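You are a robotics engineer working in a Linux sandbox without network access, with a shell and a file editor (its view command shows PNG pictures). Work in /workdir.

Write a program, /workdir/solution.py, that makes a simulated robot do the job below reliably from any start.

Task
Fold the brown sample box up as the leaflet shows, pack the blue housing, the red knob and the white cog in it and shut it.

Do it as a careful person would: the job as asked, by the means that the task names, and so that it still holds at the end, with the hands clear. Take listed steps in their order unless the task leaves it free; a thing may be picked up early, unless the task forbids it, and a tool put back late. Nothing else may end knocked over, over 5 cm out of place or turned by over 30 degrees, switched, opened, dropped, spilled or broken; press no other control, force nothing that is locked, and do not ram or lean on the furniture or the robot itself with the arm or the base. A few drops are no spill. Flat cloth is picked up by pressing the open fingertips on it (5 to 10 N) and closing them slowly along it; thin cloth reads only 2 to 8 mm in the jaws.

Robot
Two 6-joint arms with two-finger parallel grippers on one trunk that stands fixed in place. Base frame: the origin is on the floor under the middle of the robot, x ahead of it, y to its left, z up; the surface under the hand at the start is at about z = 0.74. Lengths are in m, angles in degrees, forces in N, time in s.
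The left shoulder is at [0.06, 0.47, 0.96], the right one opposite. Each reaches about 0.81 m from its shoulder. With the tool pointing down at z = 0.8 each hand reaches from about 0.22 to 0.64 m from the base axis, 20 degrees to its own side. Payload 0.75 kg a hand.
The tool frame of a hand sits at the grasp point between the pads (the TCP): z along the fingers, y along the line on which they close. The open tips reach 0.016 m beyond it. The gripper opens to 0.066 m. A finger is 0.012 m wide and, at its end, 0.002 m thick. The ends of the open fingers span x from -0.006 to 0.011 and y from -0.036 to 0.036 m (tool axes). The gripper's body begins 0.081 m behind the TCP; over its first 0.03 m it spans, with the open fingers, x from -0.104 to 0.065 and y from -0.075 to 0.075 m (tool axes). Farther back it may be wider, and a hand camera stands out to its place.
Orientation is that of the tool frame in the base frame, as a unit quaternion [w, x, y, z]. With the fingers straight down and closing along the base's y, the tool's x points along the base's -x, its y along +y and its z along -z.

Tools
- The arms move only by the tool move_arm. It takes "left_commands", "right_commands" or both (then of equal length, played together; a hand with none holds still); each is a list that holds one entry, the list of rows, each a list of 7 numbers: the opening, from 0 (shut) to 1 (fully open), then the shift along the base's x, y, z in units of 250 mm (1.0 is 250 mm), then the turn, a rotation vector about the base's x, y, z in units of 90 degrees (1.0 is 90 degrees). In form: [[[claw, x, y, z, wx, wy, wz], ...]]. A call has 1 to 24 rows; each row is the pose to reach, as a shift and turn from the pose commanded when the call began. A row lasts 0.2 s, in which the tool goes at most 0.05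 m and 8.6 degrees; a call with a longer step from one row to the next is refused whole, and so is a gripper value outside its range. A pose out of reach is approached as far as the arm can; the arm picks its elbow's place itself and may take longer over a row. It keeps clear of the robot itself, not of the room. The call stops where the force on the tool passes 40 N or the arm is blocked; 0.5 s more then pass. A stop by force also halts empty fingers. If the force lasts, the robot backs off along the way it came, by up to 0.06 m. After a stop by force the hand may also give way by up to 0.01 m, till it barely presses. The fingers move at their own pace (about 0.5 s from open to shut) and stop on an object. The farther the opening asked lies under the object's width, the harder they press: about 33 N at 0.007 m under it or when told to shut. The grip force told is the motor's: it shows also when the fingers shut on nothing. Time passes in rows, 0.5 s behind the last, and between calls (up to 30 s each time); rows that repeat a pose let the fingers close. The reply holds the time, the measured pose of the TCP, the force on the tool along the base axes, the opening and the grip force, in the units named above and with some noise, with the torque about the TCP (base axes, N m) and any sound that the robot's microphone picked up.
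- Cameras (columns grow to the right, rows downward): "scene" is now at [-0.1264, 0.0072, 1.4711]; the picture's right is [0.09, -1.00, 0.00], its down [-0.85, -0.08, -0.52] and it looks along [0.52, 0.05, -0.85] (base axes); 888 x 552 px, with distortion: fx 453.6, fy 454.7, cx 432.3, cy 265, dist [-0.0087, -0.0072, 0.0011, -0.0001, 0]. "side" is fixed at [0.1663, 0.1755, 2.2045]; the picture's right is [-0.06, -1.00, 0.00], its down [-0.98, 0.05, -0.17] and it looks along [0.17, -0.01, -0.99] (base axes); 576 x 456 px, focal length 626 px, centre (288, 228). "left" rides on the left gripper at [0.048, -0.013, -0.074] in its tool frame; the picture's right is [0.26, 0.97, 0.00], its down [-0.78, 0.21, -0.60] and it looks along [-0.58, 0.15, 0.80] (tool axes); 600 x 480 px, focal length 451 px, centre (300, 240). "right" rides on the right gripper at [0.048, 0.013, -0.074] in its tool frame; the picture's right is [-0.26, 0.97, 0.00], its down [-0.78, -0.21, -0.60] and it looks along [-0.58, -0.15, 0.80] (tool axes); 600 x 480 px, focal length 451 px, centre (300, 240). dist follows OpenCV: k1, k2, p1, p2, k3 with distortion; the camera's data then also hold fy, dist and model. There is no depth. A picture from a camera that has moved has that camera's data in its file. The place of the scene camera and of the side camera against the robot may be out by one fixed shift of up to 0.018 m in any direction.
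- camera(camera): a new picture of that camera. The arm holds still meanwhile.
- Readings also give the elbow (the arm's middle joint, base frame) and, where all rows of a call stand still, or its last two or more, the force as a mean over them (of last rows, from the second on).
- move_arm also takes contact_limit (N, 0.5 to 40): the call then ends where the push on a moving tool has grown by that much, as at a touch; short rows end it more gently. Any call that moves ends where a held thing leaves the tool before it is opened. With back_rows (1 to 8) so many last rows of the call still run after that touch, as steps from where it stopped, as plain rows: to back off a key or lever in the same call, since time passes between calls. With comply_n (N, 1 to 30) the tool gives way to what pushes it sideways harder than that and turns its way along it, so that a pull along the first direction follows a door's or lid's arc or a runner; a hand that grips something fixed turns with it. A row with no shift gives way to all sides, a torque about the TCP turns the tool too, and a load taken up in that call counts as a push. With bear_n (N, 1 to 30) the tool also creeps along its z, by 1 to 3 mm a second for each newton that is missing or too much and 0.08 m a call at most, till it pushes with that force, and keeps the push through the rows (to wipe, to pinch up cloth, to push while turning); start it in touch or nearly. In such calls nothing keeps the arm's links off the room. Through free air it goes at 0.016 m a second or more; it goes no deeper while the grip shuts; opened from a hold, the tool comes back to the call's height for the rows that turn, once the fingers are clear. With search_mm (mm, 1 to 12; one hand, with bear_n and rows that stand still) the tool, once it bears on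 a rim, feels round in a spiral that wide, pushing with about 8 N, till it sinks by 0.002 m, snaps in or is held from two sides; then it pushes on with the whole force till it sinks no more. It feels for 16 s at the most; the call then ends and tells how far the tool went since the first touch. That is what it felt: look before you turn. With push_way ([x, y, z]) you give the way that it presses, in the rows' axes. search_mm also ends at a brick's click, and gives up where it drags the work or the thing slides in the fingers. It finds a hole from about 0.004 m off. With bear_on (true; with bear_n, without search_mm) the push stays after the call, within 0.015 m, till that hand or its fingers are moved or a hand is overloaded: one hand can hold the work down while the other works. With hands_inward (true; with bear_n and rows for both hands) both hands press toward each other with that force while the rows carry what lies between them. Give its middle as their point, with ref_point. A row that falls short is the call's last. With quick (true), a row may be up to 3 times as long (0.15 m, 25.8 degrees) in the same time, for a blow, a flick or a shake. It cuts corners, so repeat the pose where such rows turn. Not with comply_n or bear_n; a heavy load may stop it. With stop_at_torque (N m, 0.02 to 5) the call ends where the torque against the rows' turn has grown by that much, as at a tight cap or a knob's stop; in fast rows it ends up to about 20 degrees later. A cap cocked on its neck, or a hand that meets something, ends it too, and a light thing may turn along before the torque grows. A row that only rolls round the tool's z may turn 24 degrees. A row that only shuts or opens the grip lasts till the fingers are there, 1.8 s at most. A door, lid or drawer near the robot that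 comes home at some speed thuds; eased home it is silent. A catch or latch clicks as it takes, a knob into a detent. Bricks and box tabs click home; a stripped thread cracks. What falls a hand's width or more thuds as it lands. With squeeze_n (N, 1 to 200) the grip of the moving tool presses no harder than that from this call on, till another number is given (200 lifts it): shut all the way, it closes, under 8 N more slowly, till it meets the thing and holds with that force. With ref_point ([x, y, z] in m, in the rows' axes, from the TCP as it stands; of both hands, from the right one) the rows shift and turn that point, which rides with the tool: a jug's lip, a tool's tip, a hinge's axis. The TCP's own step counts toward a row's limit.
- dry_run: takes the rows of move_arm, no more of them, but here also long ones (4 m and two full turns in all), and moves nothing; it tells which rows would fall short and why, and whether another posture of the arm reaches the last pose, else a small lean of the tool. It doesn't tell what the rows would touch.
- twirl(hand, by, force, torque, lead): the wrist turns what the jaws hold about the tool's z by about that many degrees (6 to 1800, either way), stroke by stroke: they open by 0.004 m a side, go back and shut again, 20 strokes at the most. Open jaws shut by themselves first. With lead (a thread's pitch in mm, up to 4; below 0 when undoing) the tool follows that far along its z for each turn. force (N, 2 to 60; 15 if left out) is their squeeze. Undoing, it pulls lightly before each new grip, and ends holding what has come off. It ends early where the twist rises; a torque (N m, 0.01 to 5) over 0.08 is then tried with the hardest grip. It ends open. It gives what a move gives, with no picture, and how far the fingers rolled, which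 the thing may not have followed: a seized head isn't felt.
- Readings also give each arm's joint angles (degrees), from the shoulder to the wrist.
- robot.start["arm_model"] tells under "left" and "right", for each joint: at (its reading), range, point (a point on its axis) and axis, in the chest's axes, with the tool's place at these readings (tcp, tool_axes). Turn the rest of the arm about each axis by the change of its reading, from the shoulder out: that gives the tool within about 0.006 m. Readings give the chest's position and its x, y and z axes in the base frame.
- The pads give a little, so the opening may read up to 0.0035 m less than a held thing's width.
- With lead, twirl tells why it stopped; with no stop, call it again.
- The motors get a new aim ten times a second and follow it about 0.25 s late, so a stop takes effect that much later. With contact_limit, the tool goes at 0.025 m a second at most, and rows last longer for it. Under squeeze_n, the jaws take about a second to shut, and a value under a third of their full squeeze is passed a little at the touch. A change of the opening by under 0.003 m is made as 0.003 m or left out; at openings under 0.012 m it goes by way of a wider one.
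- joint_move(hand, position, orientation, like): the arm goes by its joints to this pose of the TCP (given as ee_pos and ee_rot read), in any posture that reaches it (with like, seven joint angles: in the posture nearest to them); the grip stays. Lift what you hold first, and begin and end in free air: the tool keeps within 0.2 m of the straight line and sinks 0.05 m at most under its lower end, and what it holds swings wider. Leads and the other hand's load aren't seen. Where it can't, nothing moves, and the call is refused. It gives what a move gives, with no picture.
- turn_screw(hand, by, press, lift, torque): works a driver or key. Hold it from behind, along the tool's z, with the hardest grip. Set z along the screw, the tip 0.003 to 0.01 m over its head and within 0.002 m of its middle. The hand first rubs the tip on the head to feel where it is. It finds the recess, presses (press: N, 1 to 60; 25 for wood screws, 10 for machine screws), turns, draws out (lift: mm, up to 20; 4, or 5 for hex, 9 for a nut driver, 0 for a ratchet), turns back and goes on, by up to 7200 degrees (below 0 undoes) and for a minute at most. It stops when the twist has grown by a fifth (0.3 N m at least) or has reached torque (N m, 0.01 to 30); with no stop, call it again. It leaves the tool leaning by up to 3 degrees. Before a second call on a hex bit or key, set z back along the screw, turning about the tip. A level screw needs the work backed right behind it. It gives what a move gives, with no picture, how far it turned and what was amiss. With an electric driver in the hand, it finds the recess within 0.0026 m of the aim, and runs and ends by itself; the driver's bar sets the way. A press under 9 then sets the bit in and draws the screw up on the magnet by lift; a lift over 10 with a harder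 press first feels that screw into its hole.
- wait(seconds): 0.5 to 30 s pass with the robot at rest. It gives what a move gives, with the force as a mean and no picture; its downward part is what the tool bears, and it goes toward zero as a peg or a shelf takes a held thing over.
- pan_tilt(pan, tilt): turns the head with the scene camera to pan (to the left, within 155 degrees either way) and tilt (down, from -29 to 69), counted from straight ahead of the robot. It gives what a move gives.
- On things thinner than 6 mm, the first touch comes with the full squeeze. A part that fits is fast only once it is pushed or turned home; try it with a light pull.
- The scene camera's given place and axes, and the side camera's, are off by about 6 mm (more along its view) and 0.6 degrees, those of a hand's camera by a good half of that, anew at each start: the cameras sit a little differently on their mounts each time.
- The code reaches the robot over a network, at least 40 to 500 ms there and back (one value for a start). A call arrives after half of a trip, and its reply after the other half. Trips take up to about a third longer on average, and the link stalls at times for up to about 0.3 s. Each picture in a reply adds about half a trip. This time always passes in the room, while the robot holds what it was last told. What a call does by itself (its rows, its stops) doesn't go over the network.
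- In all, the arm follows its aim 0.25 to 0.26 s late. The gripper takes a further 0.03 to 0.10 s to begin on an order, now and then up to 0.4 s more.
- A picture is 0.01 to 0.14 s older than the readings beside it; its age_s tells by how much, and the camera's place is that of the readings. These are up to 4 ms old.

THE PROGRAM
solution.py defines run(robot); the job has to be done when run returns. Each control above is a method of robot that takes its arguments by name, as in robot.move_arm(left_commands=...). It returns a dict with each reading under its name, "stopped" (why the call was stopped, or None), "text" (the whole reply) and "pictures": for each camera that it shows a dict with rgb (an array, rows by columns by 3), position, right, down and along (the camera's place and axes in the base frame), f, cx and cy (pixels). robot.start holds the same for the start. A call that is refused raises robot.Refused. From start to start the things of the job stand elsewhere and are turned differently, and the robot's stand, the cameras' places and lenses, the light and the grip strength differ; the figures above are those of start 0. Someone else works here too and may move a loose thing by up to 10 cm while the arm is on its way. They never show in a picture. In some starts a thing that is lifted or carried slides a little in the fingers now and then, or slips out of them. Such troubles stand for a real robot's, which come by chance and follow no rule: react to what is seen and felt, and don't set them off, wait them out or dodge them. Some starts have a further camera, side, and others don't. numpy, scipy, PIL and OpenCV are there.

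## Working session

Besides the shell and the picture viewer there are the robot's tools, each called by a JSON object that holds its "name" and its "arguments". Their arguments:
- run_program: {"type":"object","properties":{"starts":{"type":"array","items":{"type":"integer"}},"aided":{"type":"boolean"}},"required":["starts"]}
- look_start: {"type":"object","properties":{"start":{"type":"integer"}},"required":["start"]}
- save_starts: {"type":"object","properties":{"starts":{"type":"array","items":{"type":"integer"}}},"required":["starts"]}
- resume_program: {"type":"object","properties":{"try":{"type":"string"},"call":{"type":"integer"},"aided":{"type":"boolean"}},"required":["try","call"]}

Start 0 reads:
time_s: 0.0
left_ee_pos: [0.3214, 0.1467, 1.0368]
left_ee_rot: [-0.004, 0.002, 1.0, 0.006]
left_force: [0.9, 0.0, 0.0]
left_moment: [0.05, 0.0, 0.01]
left_gripper_width: 0.066
left_finger_force: 0.0
left_joint angles: [51.1, 11.7, 0.0, 79.3, 0.0, 89.9, 50.8]
left_elbow: [0.1349, 0.377, 1.2421]
right_ee_pos: [0.3697, -0.1928, 1.0336]
right_ee_rot: [-0.005, -0.003, 1.0, -0.005]
right_force: [0.1, -0.2, -0.5]
right_moment: [-0.03, 0.05, -0.02]
right_gripper_width: 0.066
right_finger_force: 0.0
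right_joint angles: [41.8, 11.6, 0.0, 80.0, 0.0, 89.3, 41.4]
right_elbow: [0.1489, -0.3911, 1.2421]
chest position: [0.0, -0.0, 0.9601]
chest axes: [[1.0, 0.0004, 0.0], [-0.0004, 1.0, 0.0], [0.0, 0.0, 1.0]]
head pan, tilt: [5.1, 58.4]
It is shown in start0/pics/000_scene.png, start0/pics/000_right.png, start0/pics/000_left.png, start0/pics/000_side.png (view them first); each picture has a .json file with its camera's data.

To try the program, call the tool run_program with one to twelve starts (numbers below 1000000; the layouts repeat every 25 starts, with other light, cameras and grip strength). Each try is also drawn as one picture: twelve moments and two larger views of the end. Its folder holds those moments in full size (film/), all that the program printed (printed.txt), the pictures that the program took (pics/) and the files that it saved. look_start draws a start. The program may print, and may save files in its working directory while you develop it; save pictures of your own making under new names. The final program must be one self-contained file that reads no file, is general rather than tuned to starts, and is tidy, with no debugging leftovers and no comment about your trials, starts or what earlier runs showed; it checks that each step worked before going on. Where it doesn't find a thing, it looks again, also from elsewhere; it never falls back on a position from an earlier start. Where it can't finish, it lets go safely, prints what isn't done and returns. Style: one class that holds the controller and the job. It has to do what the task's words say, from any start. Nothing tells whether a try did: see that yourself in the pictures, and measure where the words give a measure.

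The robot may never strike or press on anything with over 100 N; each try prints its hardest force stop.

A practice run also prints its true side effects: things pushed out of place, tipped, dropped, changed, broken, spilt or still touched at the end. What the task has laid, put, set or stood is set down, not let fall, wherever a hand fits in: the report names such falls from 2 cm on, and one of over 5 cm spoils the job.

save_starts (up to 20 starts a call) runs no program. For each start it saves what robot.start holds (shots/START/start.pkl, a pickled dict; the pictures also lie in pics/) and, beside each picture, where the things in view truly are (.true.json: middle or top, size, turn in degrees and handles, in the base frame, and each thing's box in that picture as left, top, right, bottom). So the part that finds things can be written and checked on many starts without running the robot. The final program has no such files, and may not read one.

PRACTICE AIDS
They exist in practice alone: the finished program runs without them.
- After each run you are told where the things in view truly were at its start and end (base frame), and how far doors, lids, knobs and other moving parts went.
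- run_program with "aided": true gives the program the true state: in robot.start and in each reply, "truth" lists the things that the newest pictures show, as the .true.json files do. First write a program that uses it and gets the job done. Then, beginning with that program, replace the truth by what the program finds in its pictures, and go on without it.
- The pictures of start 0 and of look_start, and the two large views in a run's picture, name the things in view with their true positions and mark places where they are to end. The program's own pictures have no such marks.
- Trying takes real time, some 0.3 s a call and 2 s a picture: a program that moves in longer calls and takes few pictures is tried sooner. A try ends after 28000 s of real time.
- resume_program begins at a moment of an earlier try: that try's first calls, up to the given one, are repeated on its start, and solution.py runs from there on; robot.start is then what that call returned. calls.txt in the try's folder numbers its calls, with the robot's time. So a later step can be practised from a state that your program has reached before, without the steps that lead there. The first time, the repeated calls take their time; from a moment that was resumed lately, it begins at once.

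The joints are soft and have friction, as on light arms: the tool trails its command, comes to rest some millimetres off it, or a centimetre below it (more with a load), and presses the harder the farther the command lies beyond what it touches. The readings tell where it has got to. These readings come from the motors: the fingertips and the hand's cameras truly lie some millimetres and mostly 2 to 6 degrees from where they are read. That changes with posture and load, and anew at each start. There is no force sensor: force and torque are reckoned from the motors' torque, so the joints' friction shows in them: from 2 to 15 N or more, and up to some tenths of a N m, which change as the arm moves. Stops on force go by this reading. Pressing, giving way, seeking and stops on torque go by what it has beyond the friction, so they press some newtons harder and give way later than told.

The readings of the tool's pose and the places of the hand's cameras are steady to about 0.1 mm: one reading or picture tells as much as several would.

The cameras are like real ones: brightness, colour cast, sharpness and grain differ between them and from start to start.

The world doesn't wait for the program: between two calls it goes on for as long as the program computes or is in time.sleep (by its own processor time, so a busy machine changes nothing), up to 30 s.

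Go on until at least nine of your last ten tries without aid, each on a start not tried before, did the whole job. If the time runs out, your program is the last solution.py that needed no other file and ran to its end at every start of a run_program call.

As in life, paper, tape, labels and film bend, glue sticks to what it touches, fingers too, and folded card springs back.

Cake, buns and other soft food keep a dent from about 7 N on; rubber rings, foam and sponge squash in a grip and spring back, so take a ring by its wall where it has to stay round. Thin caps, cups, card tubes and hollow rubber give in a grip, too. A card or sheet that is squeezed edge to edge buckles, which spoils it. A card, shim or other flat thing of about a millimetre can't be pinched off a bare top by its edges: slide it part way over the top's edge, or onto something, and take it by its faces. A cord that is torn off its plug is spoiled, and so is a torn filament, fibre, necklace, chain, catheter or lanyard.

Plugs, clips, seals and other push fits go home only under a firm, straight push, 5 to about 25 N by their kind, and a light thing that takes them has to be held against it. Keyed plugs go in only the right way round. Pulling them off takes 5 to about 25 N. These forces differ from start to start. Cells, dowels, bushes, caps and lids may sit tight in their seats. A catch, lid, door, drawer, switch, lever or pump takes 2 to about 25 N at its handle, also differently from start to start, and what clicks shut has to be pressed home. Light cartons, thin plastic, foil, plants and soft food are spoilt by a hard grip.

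```bash
cd /workdir; ls -laR . | head -50; cat start0/pics/*.json; nproc; free -g; python3 -V; pip list 2>/dev/null
```

```text
.:
total 16
drwxr-xr-x  4 agent agent 4096 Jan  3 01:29 .
drwxr-xr-x 22 root  root  4096 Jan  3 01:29 ..
drwxr-xr-x  2 agent agent 4096 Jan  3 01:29 pics
drwxr-xr-x  3 agent agent 4096 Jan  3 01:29 start0

./pics:
total 8
drwxr-xr-x 2 agent agent 4096 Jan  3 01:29 .
drwxr-xr-x 4 agent agent 4096 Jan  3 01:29 ..

./start0:
total 12
drwxr-xr-x 3 agent agent 4096 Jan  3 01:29 .
drwxr-xr-x 4 agent agent 4096 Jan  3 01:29 ..
drwxr-xr-x 2 agent agent 4096 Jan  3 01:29 pics

./start0/pics:
total 1736
drwxr-xr-x 2 agent agent   4096 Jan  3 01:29 .
drwxr-xr-x 3 agent agent   4096 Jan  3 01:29 ..
-rw-r--r-- 1 agent agent    195 Jan  1  1970 000_left.json
-rw-r--r-- 1 agent agent 348692 Jan  1  1970 000_left.png
-rw-r--r-- 1 agent agent    200 Jan  1  1970 000_right.json
-rw-r--r-- 1 agent agent 365078 Jan  1  1970 000_right.png
-rw-r--r-- 1 agent agent    278 Jan  1  1970 000_scene.json
-rw-r--r-- 1 agent agent 646437 Jan  1  1970 000_scene.png
-rw-r--r-- 1 agent agent    199 Jan  1  1970 000_side.json
-rw-r--r-- 1 agent agent 382319 Jan  1  1970 000_side.png
{"position": [0.2736, 0.1328, 1.1111], "right": [-0.2536, 0.9672, 0.0147], "down": [0.783, 0.1962, 0.5903], "along": [0.568, 0.1612, -0.8071], "f": 450.7, "cx": 300.0, "cy": 240.0, "age_s": 0.04}{"position": [0.3223, -0.1795, 1.1094], "right": [0.2492, 0.9684, -0.0128], "down": [0.7848, -0.1942, 0.5885], "along": [0.5673, -0.1568, -0.8084], "f": 450.7, "cx": 300.0, "cy": 240.0, "age_s": 0.05}{"position": [-0.1264, 0.0072, 1.4711], "right": [0.0893, -0.996, 0.0], "down": [-0.8485, -0.0761, -0.5236], "along": [0.5216, 0.0467, -0.8519], "f": 453.6, "cx": 432.3, "cy": 265.0, "fy": 454.7, "dist": [-0.0087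, -0.0072, 0.0011, -0.0001, 0], "model": "radial", "age_s": 0.035}{"position": [0.1663, 0.1755, 2.2045], "right": [-0.0553, -0.9985, 0.0], "down": [-0.9839, 0.0545, -0.1703], "along": [0.1701, -0.0094, -0.9854], "f": 626.4, "cx": 288.0, "cy": 228.0, "age_s": 0.129}2
               total        used        free      shared  buff/cache   available
Mem:               3           0           3           0           0           3
Swap:              0           0           0
Python 3.13.15
```

View /workdir/start0/pics/000_scene.png

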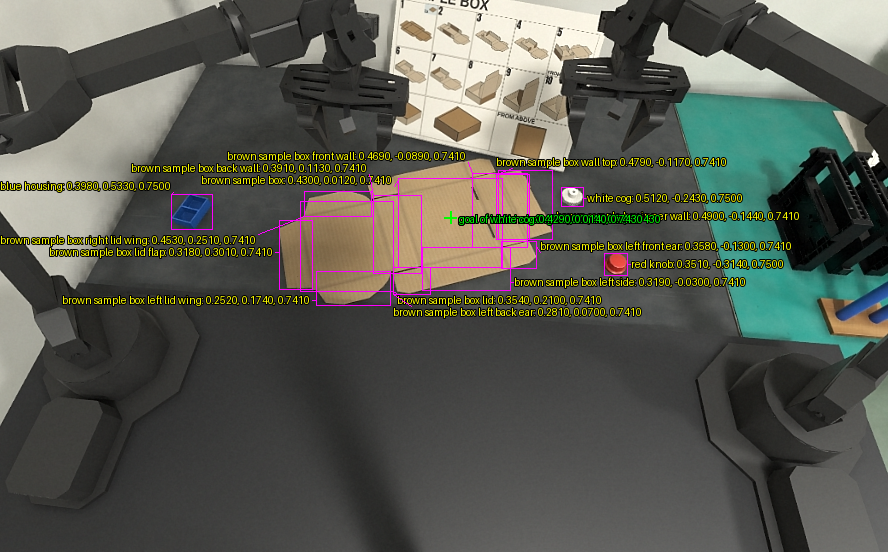

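View /workdir/start0/pics/000_right.png

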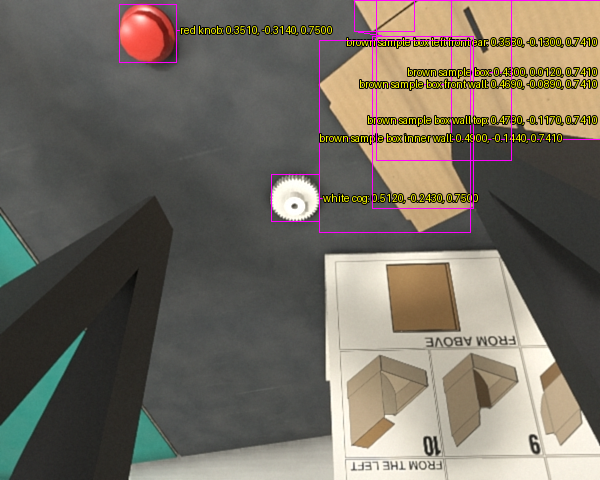

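View /workdir/start0/pics/000_left.png

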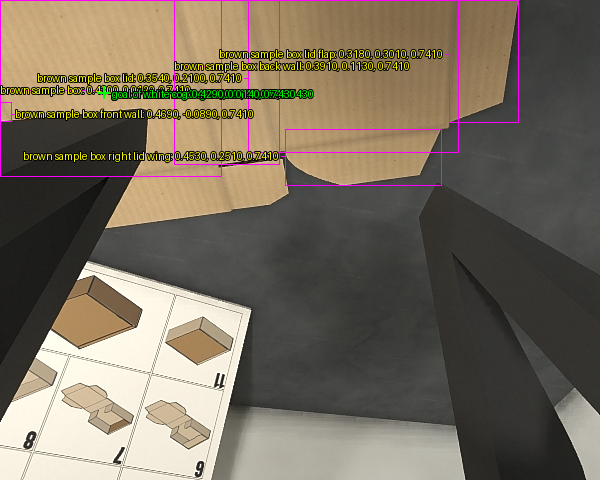

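View /workdir/start0/pics/000_side.png

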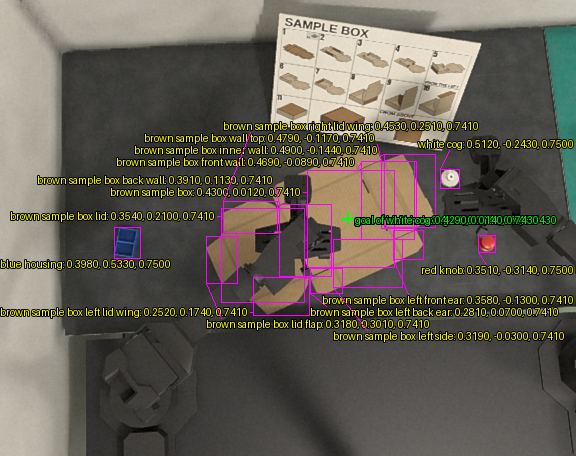

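{"name": "save_starts", "arguments": {"starts": [0,1,2,3,4,5,6,7,8,9,10,11,12]}}

```text
shots/0: start.pkl, pics/000_scene.true.json, pics/000_right.true.json, pics/000_left.true.json, pics/000_side.true.json
shots/1: start.pkl, pics/000_scene.true.json, pics/000_right.true.json, pics/000_left.true.json, pics/000_side.true.json
shots/2: start.pkl, pics/000_scene.true.json, pics/000_right.true.json, pics/000_left.true.json, pics/000_side.true.json
shots/3: start.pkl, pics/000_scene.true.json, pics/000_right.true.json, pics/000_left.true.json, pics/000_side.true.json
shots/4: start.pkl, pics/000_scene.true.json, pics/000_right.true.json, pics/000_left.true.json, pics/000_side.true.json
shots/5: start.pkl, pics/000_scene.true.json, pics/000_right.true.json, pics/000_left.true.json, pics/000_side.true.json
shots/6: start.pkl, pics/000_scene.true.json, pics/000_right.true.json, pics/000_left.true.json, pics/000_side.true.json
shots/7: start.pkl, pics/000_scene.true.json, pics/000_right.true.json, pics/000_left.true.json, pics/000_side.true.json
shots/8: start.pkl, pics/000_scene.true.json, pics/000_right.true.json, pics/000_left.true.json, pics/000_side.true.json
shots/9: start.pkl, pics/000_scene.true.json, pics/000_right.true.json, pics/000_left.true.json, pics/000_side.true.json
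shots/10: start.pkl, pics/000_scene.true.json, pics/000_right.true.json, pics/000_left.true.json, pics/000_side.true.json
shots/11: start.pkl, pics/000_scene.true.json, pics/000_right.true.json, pics/000_left.true.json, pics/000_side.true.json
shots/12: start.pkl, pics/000_scene.true.json, pics/000_right.true.json, pics/000_left.true.json, pics/000_side.true.json
```

```bash
cd /workdir; ls -R shots | head -40; python3 -c "import numpy, scipy, cv2, PIL; print(numpy.__version__, scipy.__version__, cv2.__version__, PIL.__version__)"; python3 -c "import mujoco" ; python3 -c "import matplotlib"; which gcc g++
```

```text
shots:
0
1
10
11
12
2
3
4
5
6
7
8
9

shots/0:
pics
start.pkl

shots/0/pics:
000_left.json
000_left.png
000_left.true.json
000_right.json
000_right.png
000_right.true.json
000_scene.json
000_scene.png
000_scene.true.json
000_side.json
000_side.png
000_side.true.json

shots/1:
pics
start.pkl

shots/1/pics:
000_left.json
000_left.png
2.3.5 1.16.1 4.12.0 12.3.0Traceback (most recent call last):
  File "<string>", line 1, in <module>
    import matplotlib
ModuleNotFoundError: No module named 'matplotlib'
which: no gcc in (/usr/local/sbin:/usr/local/bin:/usr/sbin:/usr/bin:/sbin:/bin)
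which: no g++ in (/usr/local/sbin:/usr/local/bin:/usr/sbin:/usr/bin:/sbin:/bin)
```

```bash
cd /workdir; cat shots/0/pics/000_scene.true.json; echo; python3 -c "
import pickle
d=pickle.load(open('shots/0/start.pkl','rb'))
for k,v in d.items():
    if k=='pictures':
        for c,p in v.items(): print(c,{a:(b if a!='rgb' else b.shape) for a,b in p.items()})
    else: print(k,v)
"; python3 -c "import mujoco; print(mujoco.__version__)"; python3 -c "
import pkgutil
print([m.name for m in pkgutil.iter_modules() if 'site-packages' in str(m.module_finder)])"
```

```text
{"time_s": 0.0, "things": [{"name": "brown sample box", "centre": [0.43, 0.012, 0.741], "size": [0.183, 0.163, 0.003], "yaw": 21.0, "tilt": 0, "foot_top_z": [0.74, 0.743], "box": [398, 178, 502, 267]}, {"name": "blue housing", "centre": [0.398, 0.533, 0.75], "size": [0.066, 0.044, 0.02], "yaw": 168.0, "tilt": 0, "foot_top_z": [0.74, 0.76], "box": [171, 194, 212, 229]}, {"name": "brown sample box inside", "top": [0.429, 0.014, 0.743], "size": [0.156, 0.126], "yaw": 21.0}, {"name": "red knob", "centre": [0.351, -0.314, 0.75], "size": [0.04, 0.04, 0.02], "yaw": -62.0, "tilt": 0, "foot_top_z": [0.74, 0.76], "box": [604, 253, 627, 275]}, {"name": "white cog", "centre": [0.512, -0.243, 0.75], "size": [0.041, 0.041, 0.02], "yaw": -19.0, "tilt": 0, "foot_top_z": [0.74, 0.76], "box": [561, 187, 583, 206]}, {"name": "brown sample box left front ear", "centre": [0.358, -0.13, 0.741], "handles": [[0.376, -0.148, 0.741]], "moves": "turns", "axis": [-0.93, -0.36, 0.0], "pivot": [0.347, -0.103, 0.741], "now": -0.0, "shut_open": [90.0, 0.0], "box": [501, 241, 536, 268]}, {"name": "brown sample box lid", "centre": [0.354, 0.21, 0.741], "moves": "turns", "axis": [0.93, 0.36, 0.0], "pivot": [0.381, 0.138, 0.741], "now": 0.0, "shut_open":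 [90.0, 0.0], "box": [300, 201, 393, 291]}, {"name": "brown sample box back wall", "centre": [0.391, 0.113, 0.741], "moves": "turns", "axis": [0.93, 0.36, 0.0], "pivot": [0.4, 0.089, 0.741], "now": -0.0, "shut_open": [90.0, 0.0], "box": [373, 195, 421, 273]}, {"name": "brown sample box left lid wing", "centre": [0.252, 0.174, 0.741], "handles": [[0.232, 0.18, 0.741]], "moves": "turns", "axis": [-0.36, 0.93, 0.0], "pivot": [0.273, 0.178, 0.741], "now": 0.0, "shut_open": [90.0, 0.0], "box": [316, 271, 390, 305]}, {"name": "brown sample box left back ear", "centre": [0.281, 0.07, 0.741], "handles": [[0.283, 0.095, 0.741]], "moves": "turns", "axis": [0.93, 0.36, 0.0], "pivot": [0.291, 0.043, 0.741], "now": 0.0, "shut_open": [90.0, 0.0], "box": [393, 267, 430, 294]}, {"name": "brown sample box inner wall", "centre": [0.49, -0.144, 0.741], "handles": [[0.496, -0.161, 0.741]], "moves": "turns", "axis": [-0.93, -0.36, 0.0], "pivot": [0.481, -0.12, 0.741], "now": -0.0, "shut_open": [90.0, 0.0], "box": [498, 170, 552, 239]}, {"name": "brown sample box wall top", "centre": [0.479, -0.117, 0.741], "moves": "turns", "axis": [-0.93, -0.36, 0.0], "pivot": [0.478, -0.113, 0.741], "now": -0.0, "shut_open": [90.0, 0.0], "box": [496, 174, 529, 239]}, {"name": "brown sample box front wall", "centre": [0.469, -0.089, 0.741], "moves": "turns", "axis": [-0.93, -0.36, 0.0], "pivot": [0.459, -0.064, 0.741], "now": -0.0, "shut_open": [90.0, 0.0], "box": [472, 173, 527, 247]}, {"name": "brown sample box lid flap", "centre": [0.318, 0.301, 0.741], "handles": [[0.313, 0.315, 0.741]], "moves": "turns", "axis": [0.93, 0.36, 0.0], "pivot": [0.326, 0.281, 0.741], "now": 0.0, "shut_open": [90.0, 0.0], "box": [279, 220, 312, 289]}, {"name": "brown sample box right lid wing", "centre": [0.453, 0.251, 0.741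], "handles": [[0.464, 0.269, 0.741]], "moves": "turns", "axis": [0.36, -0.93, 0.0], "pivot": [0.435, 0.241, 0.741], "now": 0.0, "shut_open": [90.0, 0.0], "box": [304, 191, 371, 216]}, {"name": "brown sample box left side", "centre": [0.319, -0.03, 0.741], "moves": "turns", "axis": [-0.36, 0.93, 0.0], "pivot": [0.344, -0.021, 0.741], "now": 0.0, "shut_open": [90.0, 0.0], "box": [422, 247, 510, 290]}]}
stopped None
text time_s: 0.0
left_ee_pos: [0.3214, 0.1467, 1.0368]
left_ee_rot: [-0.004, 0.002, 1.0, 0.006]
left_force: [0.9, 0.0, 0.0]
left_moment: [0.05, 0.0, 0.01]
left_gripper_width: 0.066
left_finger_force: 0.0
left_joint angles: [51.1, 11.7, 0.0, 79.3, 0.0, 89.9, 50.8]
left_elbow: [0.1349, 0.377, 1.2421]
right_ee_pos: [0.3697, -0.1928, 1.0336]
right_ee_rot: [-0.005, -0.003, 1.0, -0.005]
right_force: [0.1, -0.2, -0.5]
right_moment: [-0.03, 0.05, -0.02]
right_gripper_width: 0.066
right_finger_force: 0.0
right_joint angles: [41.8, 11.6, 0.0, 80.0, 0.0, 89.3, 41.4]
right_elbow: [0.1489, -0.3911, 1.2421]
chest position: [0.0, -0.0, 0.9601]
chest axes: [[1.0, 0.0004, 0.0], [-0.0004, 1.0, 0.0], [0.0, 0.0, 1.0]]
head pan, tilt: [5.1, 58.4]
time_s 0.0
left_ee_pos [0.3214, 0.1467, 1.0368]
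left_ee_rot [-0.004, 0.002, 1.0, 0.006]
left_force [0.9, 0.0, 0.0]
left_moment [0.05, 0.0, 0.01]
left_gripper_width 0.066
left_finger_force 0.0
left_joint angles [51.1, 11.7, 0.0, 79.3, 0.0, 89.9, 50.8]
left_elbow [0.1349, 0.377, 1.2421]
right_ee_pos [0.3697, -0.1928, 1.0336]
right_ee_rot [-0.005, -0.003, 1.0, -0.005]
right_force [0.1, -0.2, -0.5]
right_moment [-0.03, 0.05, -0.02]
right_gripper_width 0.066
right_finger_force 0.0
right_joint angles [41.8, 11.6, 0.0, 80.0, 0.0, 89.3, 41.4]
right_elbow [0.1489, -0.3911, 1.2421]
chest position [0.0, -0.0, 0.9601]
chest axes [[1.0, 0.0004, 0.0], [-0.0004, 1.0, 0.0], [0.0, 0.0, 1.0]]
head pan, tilt [5.1, 58.4]
scene {'position': array([-0.1264,  0.0072,  1.4711]), 'right': array([ 0.0893, -0.996 ,  0.    ]), 'down': array([-0.8485, -0.0761, -0.5236]), 'along': array([ 0.5216,  0.0467, -0.8519]), 'f': 453.6, 'cx': 432.3, 'cy': 265.0, 'fy': 454.7, 'dist': array([-0.0087, -0.0072,  0.0011, -0.0001,  0.    ]), 'model': 'radial', 'age_s': 0.035, 'rgb': (552, 888, 3)}
right {'position': array([ 0.3223, -0.1795,  1.1094]), 'right': array([ 0.2492,  0.9684, -0.0128]), 'down': array([ 0.7848, -0.1942,  0.5885]), 'along': array([ 0.5673, -0.1568, -0.8084]), 'f': 450.7, 'cx': 300.0, 'cy': 240.0, 'age_s': 0.05, 'rgb': (480, 600, 3)}
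left {'position': array([0.2736, 0.1328, 1.1111]), 'right': array([-0.2536,  0.9672,  0.0147]), 'down': array([0.783 , 0.1962, 0.5903]), 'along': array([ 0.568 ,  0.1612, -0.8071]), 'f': 450.7, 'cx': 300.0, 'cy': 240.0, 'age_s': 0.04, 'rgb': (480, 600, 3)}
side {'position': array([0.1663, 0.1755, 2.2045]), 'right': array([-0.0553, -0.9985,  0.    ]), 'down': array([-0.9839,  0.0545, -0.1703]), 'along': array([ 0.1701, -0.0094, -0.9854]), 'f': 626.4, 'cx': 288.0, 'cy': 228.0, 'age_s': 0.129, 'rgb': (456, 576, 3)}
arm_model {'left': {'at': [51.06, 11.7, 0.0, 79.31, 0.03, 89.89, 50.84], 'range': [[-175.0, 175.0], [-104.0, 70.0], [0.0, 0.0], [2.0, 178.0], [-175.0, 175.0], [-105.0, 126.0], [-175.0, 175.0]], 'point': [[0.06, 0.47, -0.0481], [0.06, 0.47, 0.0], [0.06, 0.47, 0.0], [0.1349, 0.3773, 0.2817], [0.2606, 0.2218, 0.2782], [0.3234, 0.144, 0.2765], [0.3223, 0.1453, 0.1717]], 'axis': [[0.0, 0.0, -1.0], [0.7778, 0.6285, 0.0], [0.0, 0.0, 0.0], [0.7778, 0.6285, 0.0], [-0.6284, 0.7777, 0.0175], [0.7778, 0.6285, -0.0005], [0.0102, -0.0118, 0.9999]], 'slides': [False, False, False, False, False, False, False], 'tcp': [0.3214, 0.1464, 0.0767], 'tool_axes': [[-1.0, 0.0031, 0.0094], [0.0032, 0.9999, 0.0117], [-0.0094, 0.0118, -0.9999]]}, 'right': {'at': [41.81, 11.62, 0.0, 79.97, 0.01, 89.33, 41.41], 'range': [[-175.0, 175.0], [-104.0, 70.0], [0.0, 0.0], [2.0, 178.0], [-175.0, 175.0], [-105.0, 126.0], [-175.0, 175.0]], 'point': [[0.06, -0.47, -0.048], [0.06, -0.47, 0.0], [0.06, -0.47, 0.0], [0.1485, -0.3908, 0.2819], [0.2975, -0.2576, 0.2763], [0.3721, -0.1909, 0.2736], [0.3708, -0.192, 0.1688]], 'axis': [[0.0, 0.0, 1.0], [-0.6666, 0.7454, 0.0], [0.0, 0.0, 0.0], [-0.6666, 0.7454, 0.0], [0.7451, 0.6664, -0.0277], [-0.6666, 0.7454, 0.0002], [-0.0121, -0.0106, -0.9999]], 'slides': [False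, False, False, False, False, False, False], 'tcp': [0.3697, -0.193, 0.0738], 'tool_axes': [[-0.9999, -0.0061, 0.0113], [-0.0062, 0.9999, -0.0105], [-0.0113, -0.0106, -0.9999]]}}
3.10.0
['OpenGL', 'PIL', 'absl', 'etils', 'fsspec', 'glfw', 'importlib_resources', 'mujoco', 'numpy', 'scipy', 'typing_extensions', 'zipp']
```

View /workdir/shots/0/pics/000_scene.png

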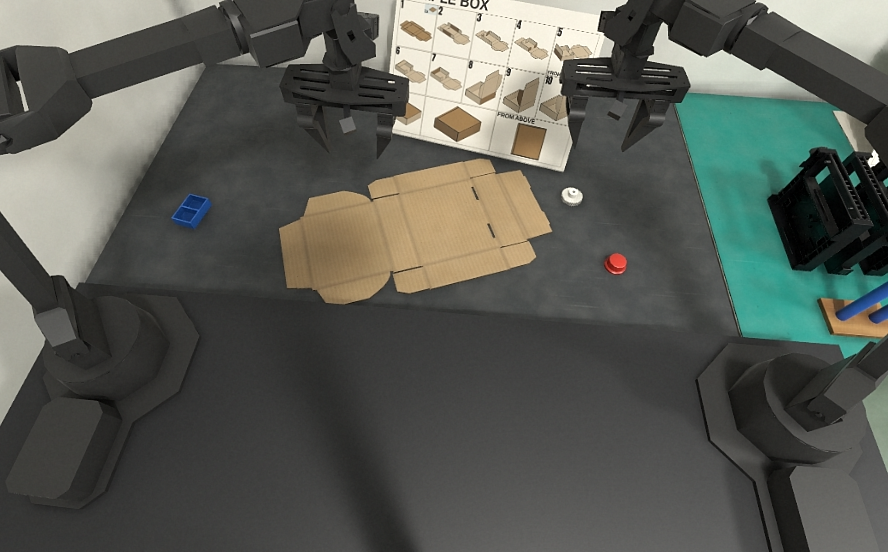

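```bash
cd /workdir; mkdir -p dev v; cat > dev/mont.py <<'E'
import sys, cv2, numpy as np
def mont(files,out,cols=2,scale=1.0,labels=None):
    ims=[cv2.imread(f) if isinstance(f,str) else f for f in files]
    ims=[cv2.resize(i,None,fx=scale,fy=scale,interpolation=cv2.INTER_AREA if scale<1 else cv2.INTER_CUBIC) for i in ims]
    h=max(i.shape[0] for i in ims); w=max(i.shape[1] for i in ims)
    rows=(len(ims)+cols-1)//cols
    M=np.zeros((rows*h,cols*w,3),np.uint8)
    for k,i in enumerate(ims):
        r,c=divmod(k,cols); M[r*h:r*h+i.shape[0],c*w:c*w+i.shape[1]]=i
        lab=labels[k] if labels else (files[k][-40:] if isinstance(files[k],str) else str(k))
        cv2.putText(M,lab,(c*w+4,r*h+14),0,0.45,(0,255,255),1)
    cv2.imwrite(out,M)
if __name__=='__main__':
    mont(sys.argv[4:],sys.argv[1],int(sys.argv[2]),float(sys.argv[3]))
E
python3 dev/mont.py v/m1.png 3 0.7 shots/{1,2,3,4,5,6,7,8,9,10,11,12}/pics/000_scene.png
python3 - <<'E'
import json,glob,pickle
for s in range(13):
    T={}
    for f in glob.glob(f'/workdir/shots/{s}/pics/*.true.json'):
        for t in json.load(open(f))['things']: T[t['name']]=t
    d=pickle.load(open(f'/workdir/shots/{s}/start.pkl','rb'))
    print(s,list(d['pictures']),d['head pan, tilt'],d['chest position'])
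    for n in T:
        if 'size' in T[n]: print('   ',n,T[n].get('centre',T[n].get('top')),T[n]['size'],T[n]['yaw'])
    print('   lid',T['brown sample box lid']['centre'],T['brown sample box lid']['axis'])
E
```

```text
0 ['scene', 'right', 'left', 'side'] [5.1, 58.4] [0.0, -0.0, 0.9601]
    brown sample box [0.43, 0.012, 0.741] [0.183, 0.163, 0.003] 21.0
    blue housing [0.398, 0.533, 0.75] [0.066, 0.044, 0.02] 168.0
    brown sample box inside [0.429, 0.014, 0.743] [0.156, 0.126] 21.0
    red knob [0.351, -0.314, 0.75] [0.04, 0.04, 0.02] -62.0
    white cog [0.512, -0.243, 0.75] [0.041, 0.041, 0.02] -19.0
   lid [0.354, 0.21, 0.741] [0.93, 0.36, 0.0]
1 ['scene', 'right', 'left', 'side'] [-11.1, 52.8] [-0.0001, 0.0, 0.9601]
    brown sample box [0.462, -0.085, 0.741] [0.183, 0.163, 0.003] -2.0
    blue housing [0.407, 0.352, 0.75] [0.066, 0.044, 0.02] -175.0
    brown sample box inside [0.462, -0.084, 0.743] [0.156, 0.126] -2.0
    red knob [0.304, -0.275, 0.75] [0.04, 0.04, 0.02] 104.0
    white cog [0.641, -0.3, 0.75] [0.041, 0.041, 0.02] 158.0
   lid [0.471, 0.126, 0.741] [1.0, -0.04, 0.0]
2 ['scene', 'right', 'left', 'side'] [11.6, 57.9] [0.0002, -0.0001, 0.9599]
    brown sample box [0.385, 0.042, 0.741] [0.183, 0.163, 0.003] 155.0
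    blue housing [0.336, 0.352, 0.75] [0.066, 0.044, 0.02] -116.0
    brown sample box inside [0.385, 0.041, 0.743] [0.156, 0.126] 155.0
    red knob [0.58, -0.291, 0.75] [0.04, 0.04, 0.02] 176.0
    white cog [0.477, -0.19, 0.75] [0.041, 0.041, 0.02] 164.0
   lid [0.297, -0.15, 0.741] [-0.91, 0.42, 0.0]
3 ['scene', 'right', 'left', 'side'] [-4.2, 61.5] [-0.0, -0.0001, 0.9599]
    brown sample box [0.305, -0.075, 0.741] [0.183, 0.163, 0.003] -33.0
    blue housing [0.459, 0.439, 0.75] [0.066, 0.044, 0.02] -24.0
    brown sample box inside [0.306, -0.073, 0.743] [0.156, 0.126] -33.0
    red knob [0.349, -0.314, 0.75] [0.04, 0.04, 0.02] 30.0
    white cog [0.429, -0.303, 0.75] [0.041, 0.041, 0.02] 20.0
   lid [0.419, 0.103, 0.741] [0.84, -0.54, 0.0]
4 ['scene', 'right', 'left', 'side'] [3.4, 55.3] [-0.0, 0.0001, 0.9601]
    brown sample box [0.435, -0.02, 0.741] [0.183, 0.163, 0.003] -2.0
    blue housing [0.62, 0.39, 0.75] [0.066, 0.044, 0.02] 100.0
    brown sample box inside [0.435, -0.019, 0.743] [0.156, 0.126] -2.0
    red knob [0.516, -0.27, 0.75] [0.04, 0.04, 0.02] -91.0
    white cog [0.295, -0.218, 0.75] [0.041, 0.041, 0.02] -129.0
   lid [0.442, 0.191, 0.741] [1.0, -0.03, 0.0]
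5 ['scene', 'right', 'left', 'side'] [16.3, 61.8] [-0.0002, 0.0002, 0.9599]
    brown sample box [0.345, 0.166, 0.741] [0.183, 0.163, 0.003] 177.0
    blue housing [0.365, 0.492, 0.75] [0.066, 0.044, 0.02] 118.0
    brown sample box inside [0.345, 0.165, 0.743] [0.156, 0.126] 177.0
    red knob [0.263, -0.318, 0.75] [0.04, 0.04, 0.02] -59.0
    white cog [0.483, -0.263, 0.75] [0.041, 0.041, 0.02] -102.0
   lid [0.335, -0.045, 0.741] [-1.0, 0.04, 0.0]
6 ['scene', 'right', 'left', 'side'] [15.5, 53.1] [0.0001, -0.0, 0.96]
    brown sample box [0.424, 0.186, 0.741] [0.183, 0.163, 0.003] 116.0
    blue housing [0.354, 0.486, 0.75] [0.066, 0.044, 0.02] 93.0
    brown sample box inside [0.422, 0.185, 0.743] [0.156, 0.126] 116.0
    red knob [0.554, -0.073, 0.75] [0.04, 0.04, 0.02] -71.0
    white cog [0.277, -0.308, 0.75] [0.041, 0.041, 0.02] -139.0
   lid [0.234, 0.094, 0.741] [-0.44, 0.9, 0.0]
7 ['scene', 'right', 'left', 'side'] [20.6, 52.9] [-0.0, -0.0001, 0.96]
    brown sample box [0.368, 0.075, 0.741] [0.183, 0.163, 0.003] 16.0
    blue housing [0.308, 0.486, 0.75] [0.066, 0.044, 0.02] 42.0
    brown sample box inside [0.367, 0.077, 0.743] [0.156, 0.126] 16.0
    red knob [0.38, -0.238, 0.75] [0.04, 0.04, 0.02] -160.0
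    white cog [0.311, -0.189, 0.75] [0.041, 0.041, 0.02] 61.0
   lid [0.308, 0.278, 0.741] [0.96, 0.28, 0.0]
8 ['scene', 'right', 'left', 'side'] [-6.6, 60.7] [-0.0002, -0.0001, 0.9599]
    brown sample box [0.338, -0.052, 0.741] [0.183, 0.163, 0.003] 21.0
    blue housing [0.426, 0.357, 0.75] [0.066, 0.044, 0.02] -70.0
    brown sample box inside [0.337, -0.051, 0.743] [0.156, 0.126] 21.0
    red knob [0.426, -0.307, 0.75] [0.04, 0.04, 0.02] -67.0
    white cog [0.389, -0.455, 0.75] [0.041, 0.041, 0.02] 59.0
   lid [0.261, 0.144, 0.741] [0.93, 0.36, 0.0]
9 ['scene', 'right', 'left', 'side'] [-1.5, 59.3] [-0.0001, 0.0001, 0.96]
    brown sample box [0.373, 0.096, 0.741] [0.183, 0.163, 0.003] -142.0
    blue housing [0.401, 0.381, 0.75] [0.066, 0.044, 0.02] 63.0
    brown sample box inside [0.375, 0.095, 0.743] [0.156, 0.126] -142.0
    red knob [0.489, -0.357, 0.75] [0.04, 0.04, 0.02] 177.0
    white cog [0.522, -0.27, 0.75] [0.041, 0.041, 0.02] -78.0
   lid [0.502, -0.071, 0.741] [-0.79, -0.61, 0.0]
10 ['scene', 'right', 'left', 'side'] [6.5, 44.5] [-0.0001, 0.0001, 0.96]
    brown sample box [0.411, -0.118, 0.741] [0.183, 0.163, 0.003] 8.0
    blue housing [0.333, 0.333, 0.75] [0.066, 0.044, 0.02] 149.0
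    brown sample box inside [0.411, -0.116, 0.743] [0.156, 0.126] 8.0
    red knob [0.674, -0.167, 0.75] [0.04, 0.04, 0.02] -162.0
    white cog [0.307, -0.315, 0.75] [0.041, 0.041, 0.02] -13.0
   lid [0.38, 0.091, 0.741] [0.99, 0.15, 0.0]
11 ['scene', 'right', 'left', 'side'] [0.9, 57.9] [0.0001, 0.0, 0.9599]
    brown sample box [0.296, -0.03, 0.741] [0.183, 0.163, 0.003] 18.0
    blue housing [0.375, 0.385, 0.75] [0.066, 0.044, 0.02] -102.0
    brown sample box inside [0.295, -0.029, 0.743] [0.156, 0.126] 18.0
    red knob [0.572, -0.184, 0.75] [0.04, 0.04, 0.02] -133.0
    white cog [0.318, -0.401, 0.75] [0.041, 0.041, 0.02] -139.0
   lid [0.232, 0.171, 0.741] [0.95, 0.3, 0.0]
12 ['scene', 'right', 'left', 'side'] [0.9, 46.6] [0.0001, -0.0, 0.96]
    brown sample box [0.396, 0.036, 0.741] [0.183, 0.163, 0.003] -33.0
    blue housing [0.377, 0.429, 0.75] [0.066, 0.044, 0.02] 124.0
    brown sample box inside [0.397, 0.037, 0.743] [0.156, 0.126] -33.0
    red knob [0.503, -0.283, 0.75] [0.04, 0.04, 0.02] 7.0
    white cog [0.398, -0.23, 0.75] [0.041, 0.041, 0.02] -133.0Traceback (most recent call last):
  File "<stdin>", line 10, in <module>
KeyError: 'brown sample box lid'
```

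View /workdir/v/m1.png

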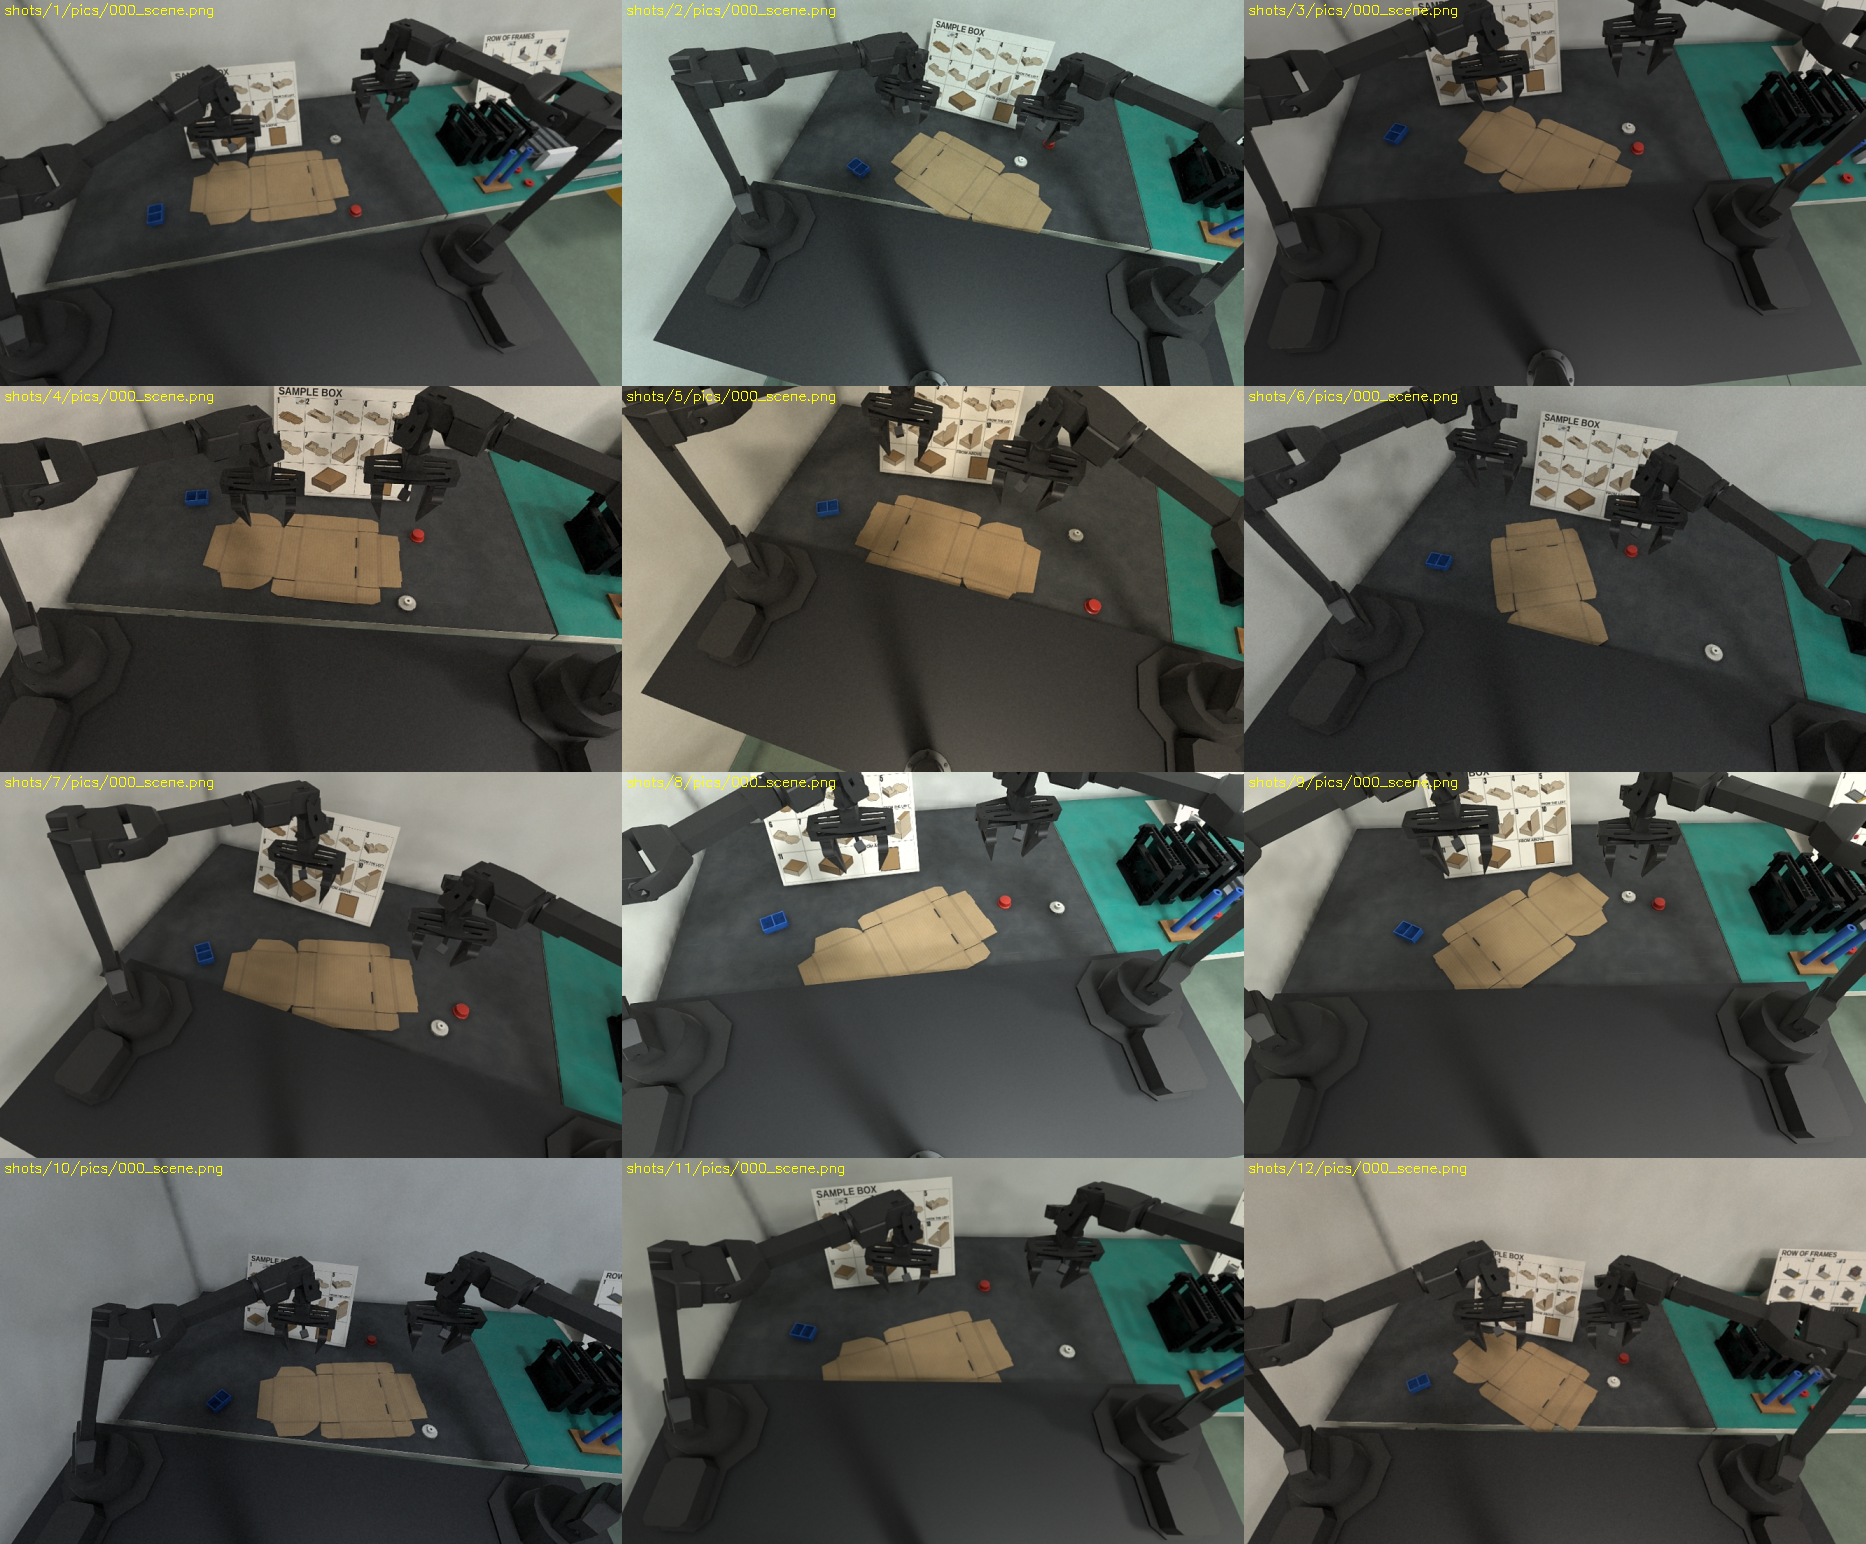

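```bash
cd /workdir; cat > solution.py <<'E'
import numpy as np, time, pickle
from scipy.spatial.transform import Rotation as Rot

def quat2R(q): return Rot.from_quat([q[1],q[2],q[3],q[0]]).as_matrix()
def frame(z, y):
    z=np.array(z,float); z/=np.linalg.norm(z); y=np.array(y,float); y-=z*(y@z); y/=np.linalg.norm(y)
    return np.column_stack([np.cross(y,z),y,z])

class J:
    def __init__(s,robot):
        s.r=robot; s.last=robot.start
        s.p={h:np.array(s.last[h+'_ee_pos']) for h in('left','right')}
        s.R={h:quat2R(s.last[h+'_ee_rot']) for h in('left','right')}
        s.g={'left':1,'right':1}
    def go(s,h,p,R,g=None,**kw):
        p=np.array(p,float)
        if g is not None: s.g[h]=g
        while True:
            dp=p-s.p[h]; w=Rot.from_matrix(R@s.R[h].T).as_rotvec()
            n=max(1,int(np.ceil(max(np.linalg.norm(dp)/0.04,np.degrees(np.linalg.norm(w))/8))))
            m=min(n,24)
            rows=[[s.g[h],*(dp*(i+1)/n/0.25),*(w*(i+1)/n/(np.pi/2))] for i in range(m)]
            t=time.time()
            s.last=s.r.move_arm(**{h+'_commands':[rows]},**kw)
            print('real',time.time()-t,list(s.last.get('pictures',{})))
            print(s.last['text'])
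            s.p[h]=s.p[h]+dp*m/n; s.R[h]=Rot.from_rotvec(w*m/n).as_matrix()@s.R[h]
            print('cmd',s.p[h], 'err',np.array(s.last[h+'_ee_pos'])-s.p[h])
            if m==n: break
def run(robot):
    j=J(robot)
    print([a for a in dir(robot) if not a.startswith('_')])
    j.go('left',[0.25,0.35,1.05],j.R['left'])
    j.go('right',[0.3,-0.35,1.05],j.R['right'])
    r=robot.pan_tilt(pan=0,tilt=45); print(r['text'],list(r['pictures']))
    r=robot.camera(camera='scene'); print(r['text'])
    r=robot.camera(camera='side')
    # hand camera on the leaflet, camera above the tool
    for tgt in ([0.50,-0.02,0.95],[0.53,-0.07,0.92],[0.54,0.03,0.92]):
        j.go('right',tgt,frame([0.8,0.25,-0.15],[0.3,-1,0]) if 0 else frame([0.25,0.15,-0.95],[0,1,0]))
        r=robot.camera(camera='right')
    r=robot.camera(camera='scene')
    j.go('right',[0.35,-0.3,1.0],frame([0,0,-1],[0,1,0]))
    j.go('left',[0.40,0.1,0.95],frame([0,0,-1],[0,1,0]))
    r=robot.camera(camera='left')
    r=robot.camera(camera='scene')
E
```

```text
(no output)
```

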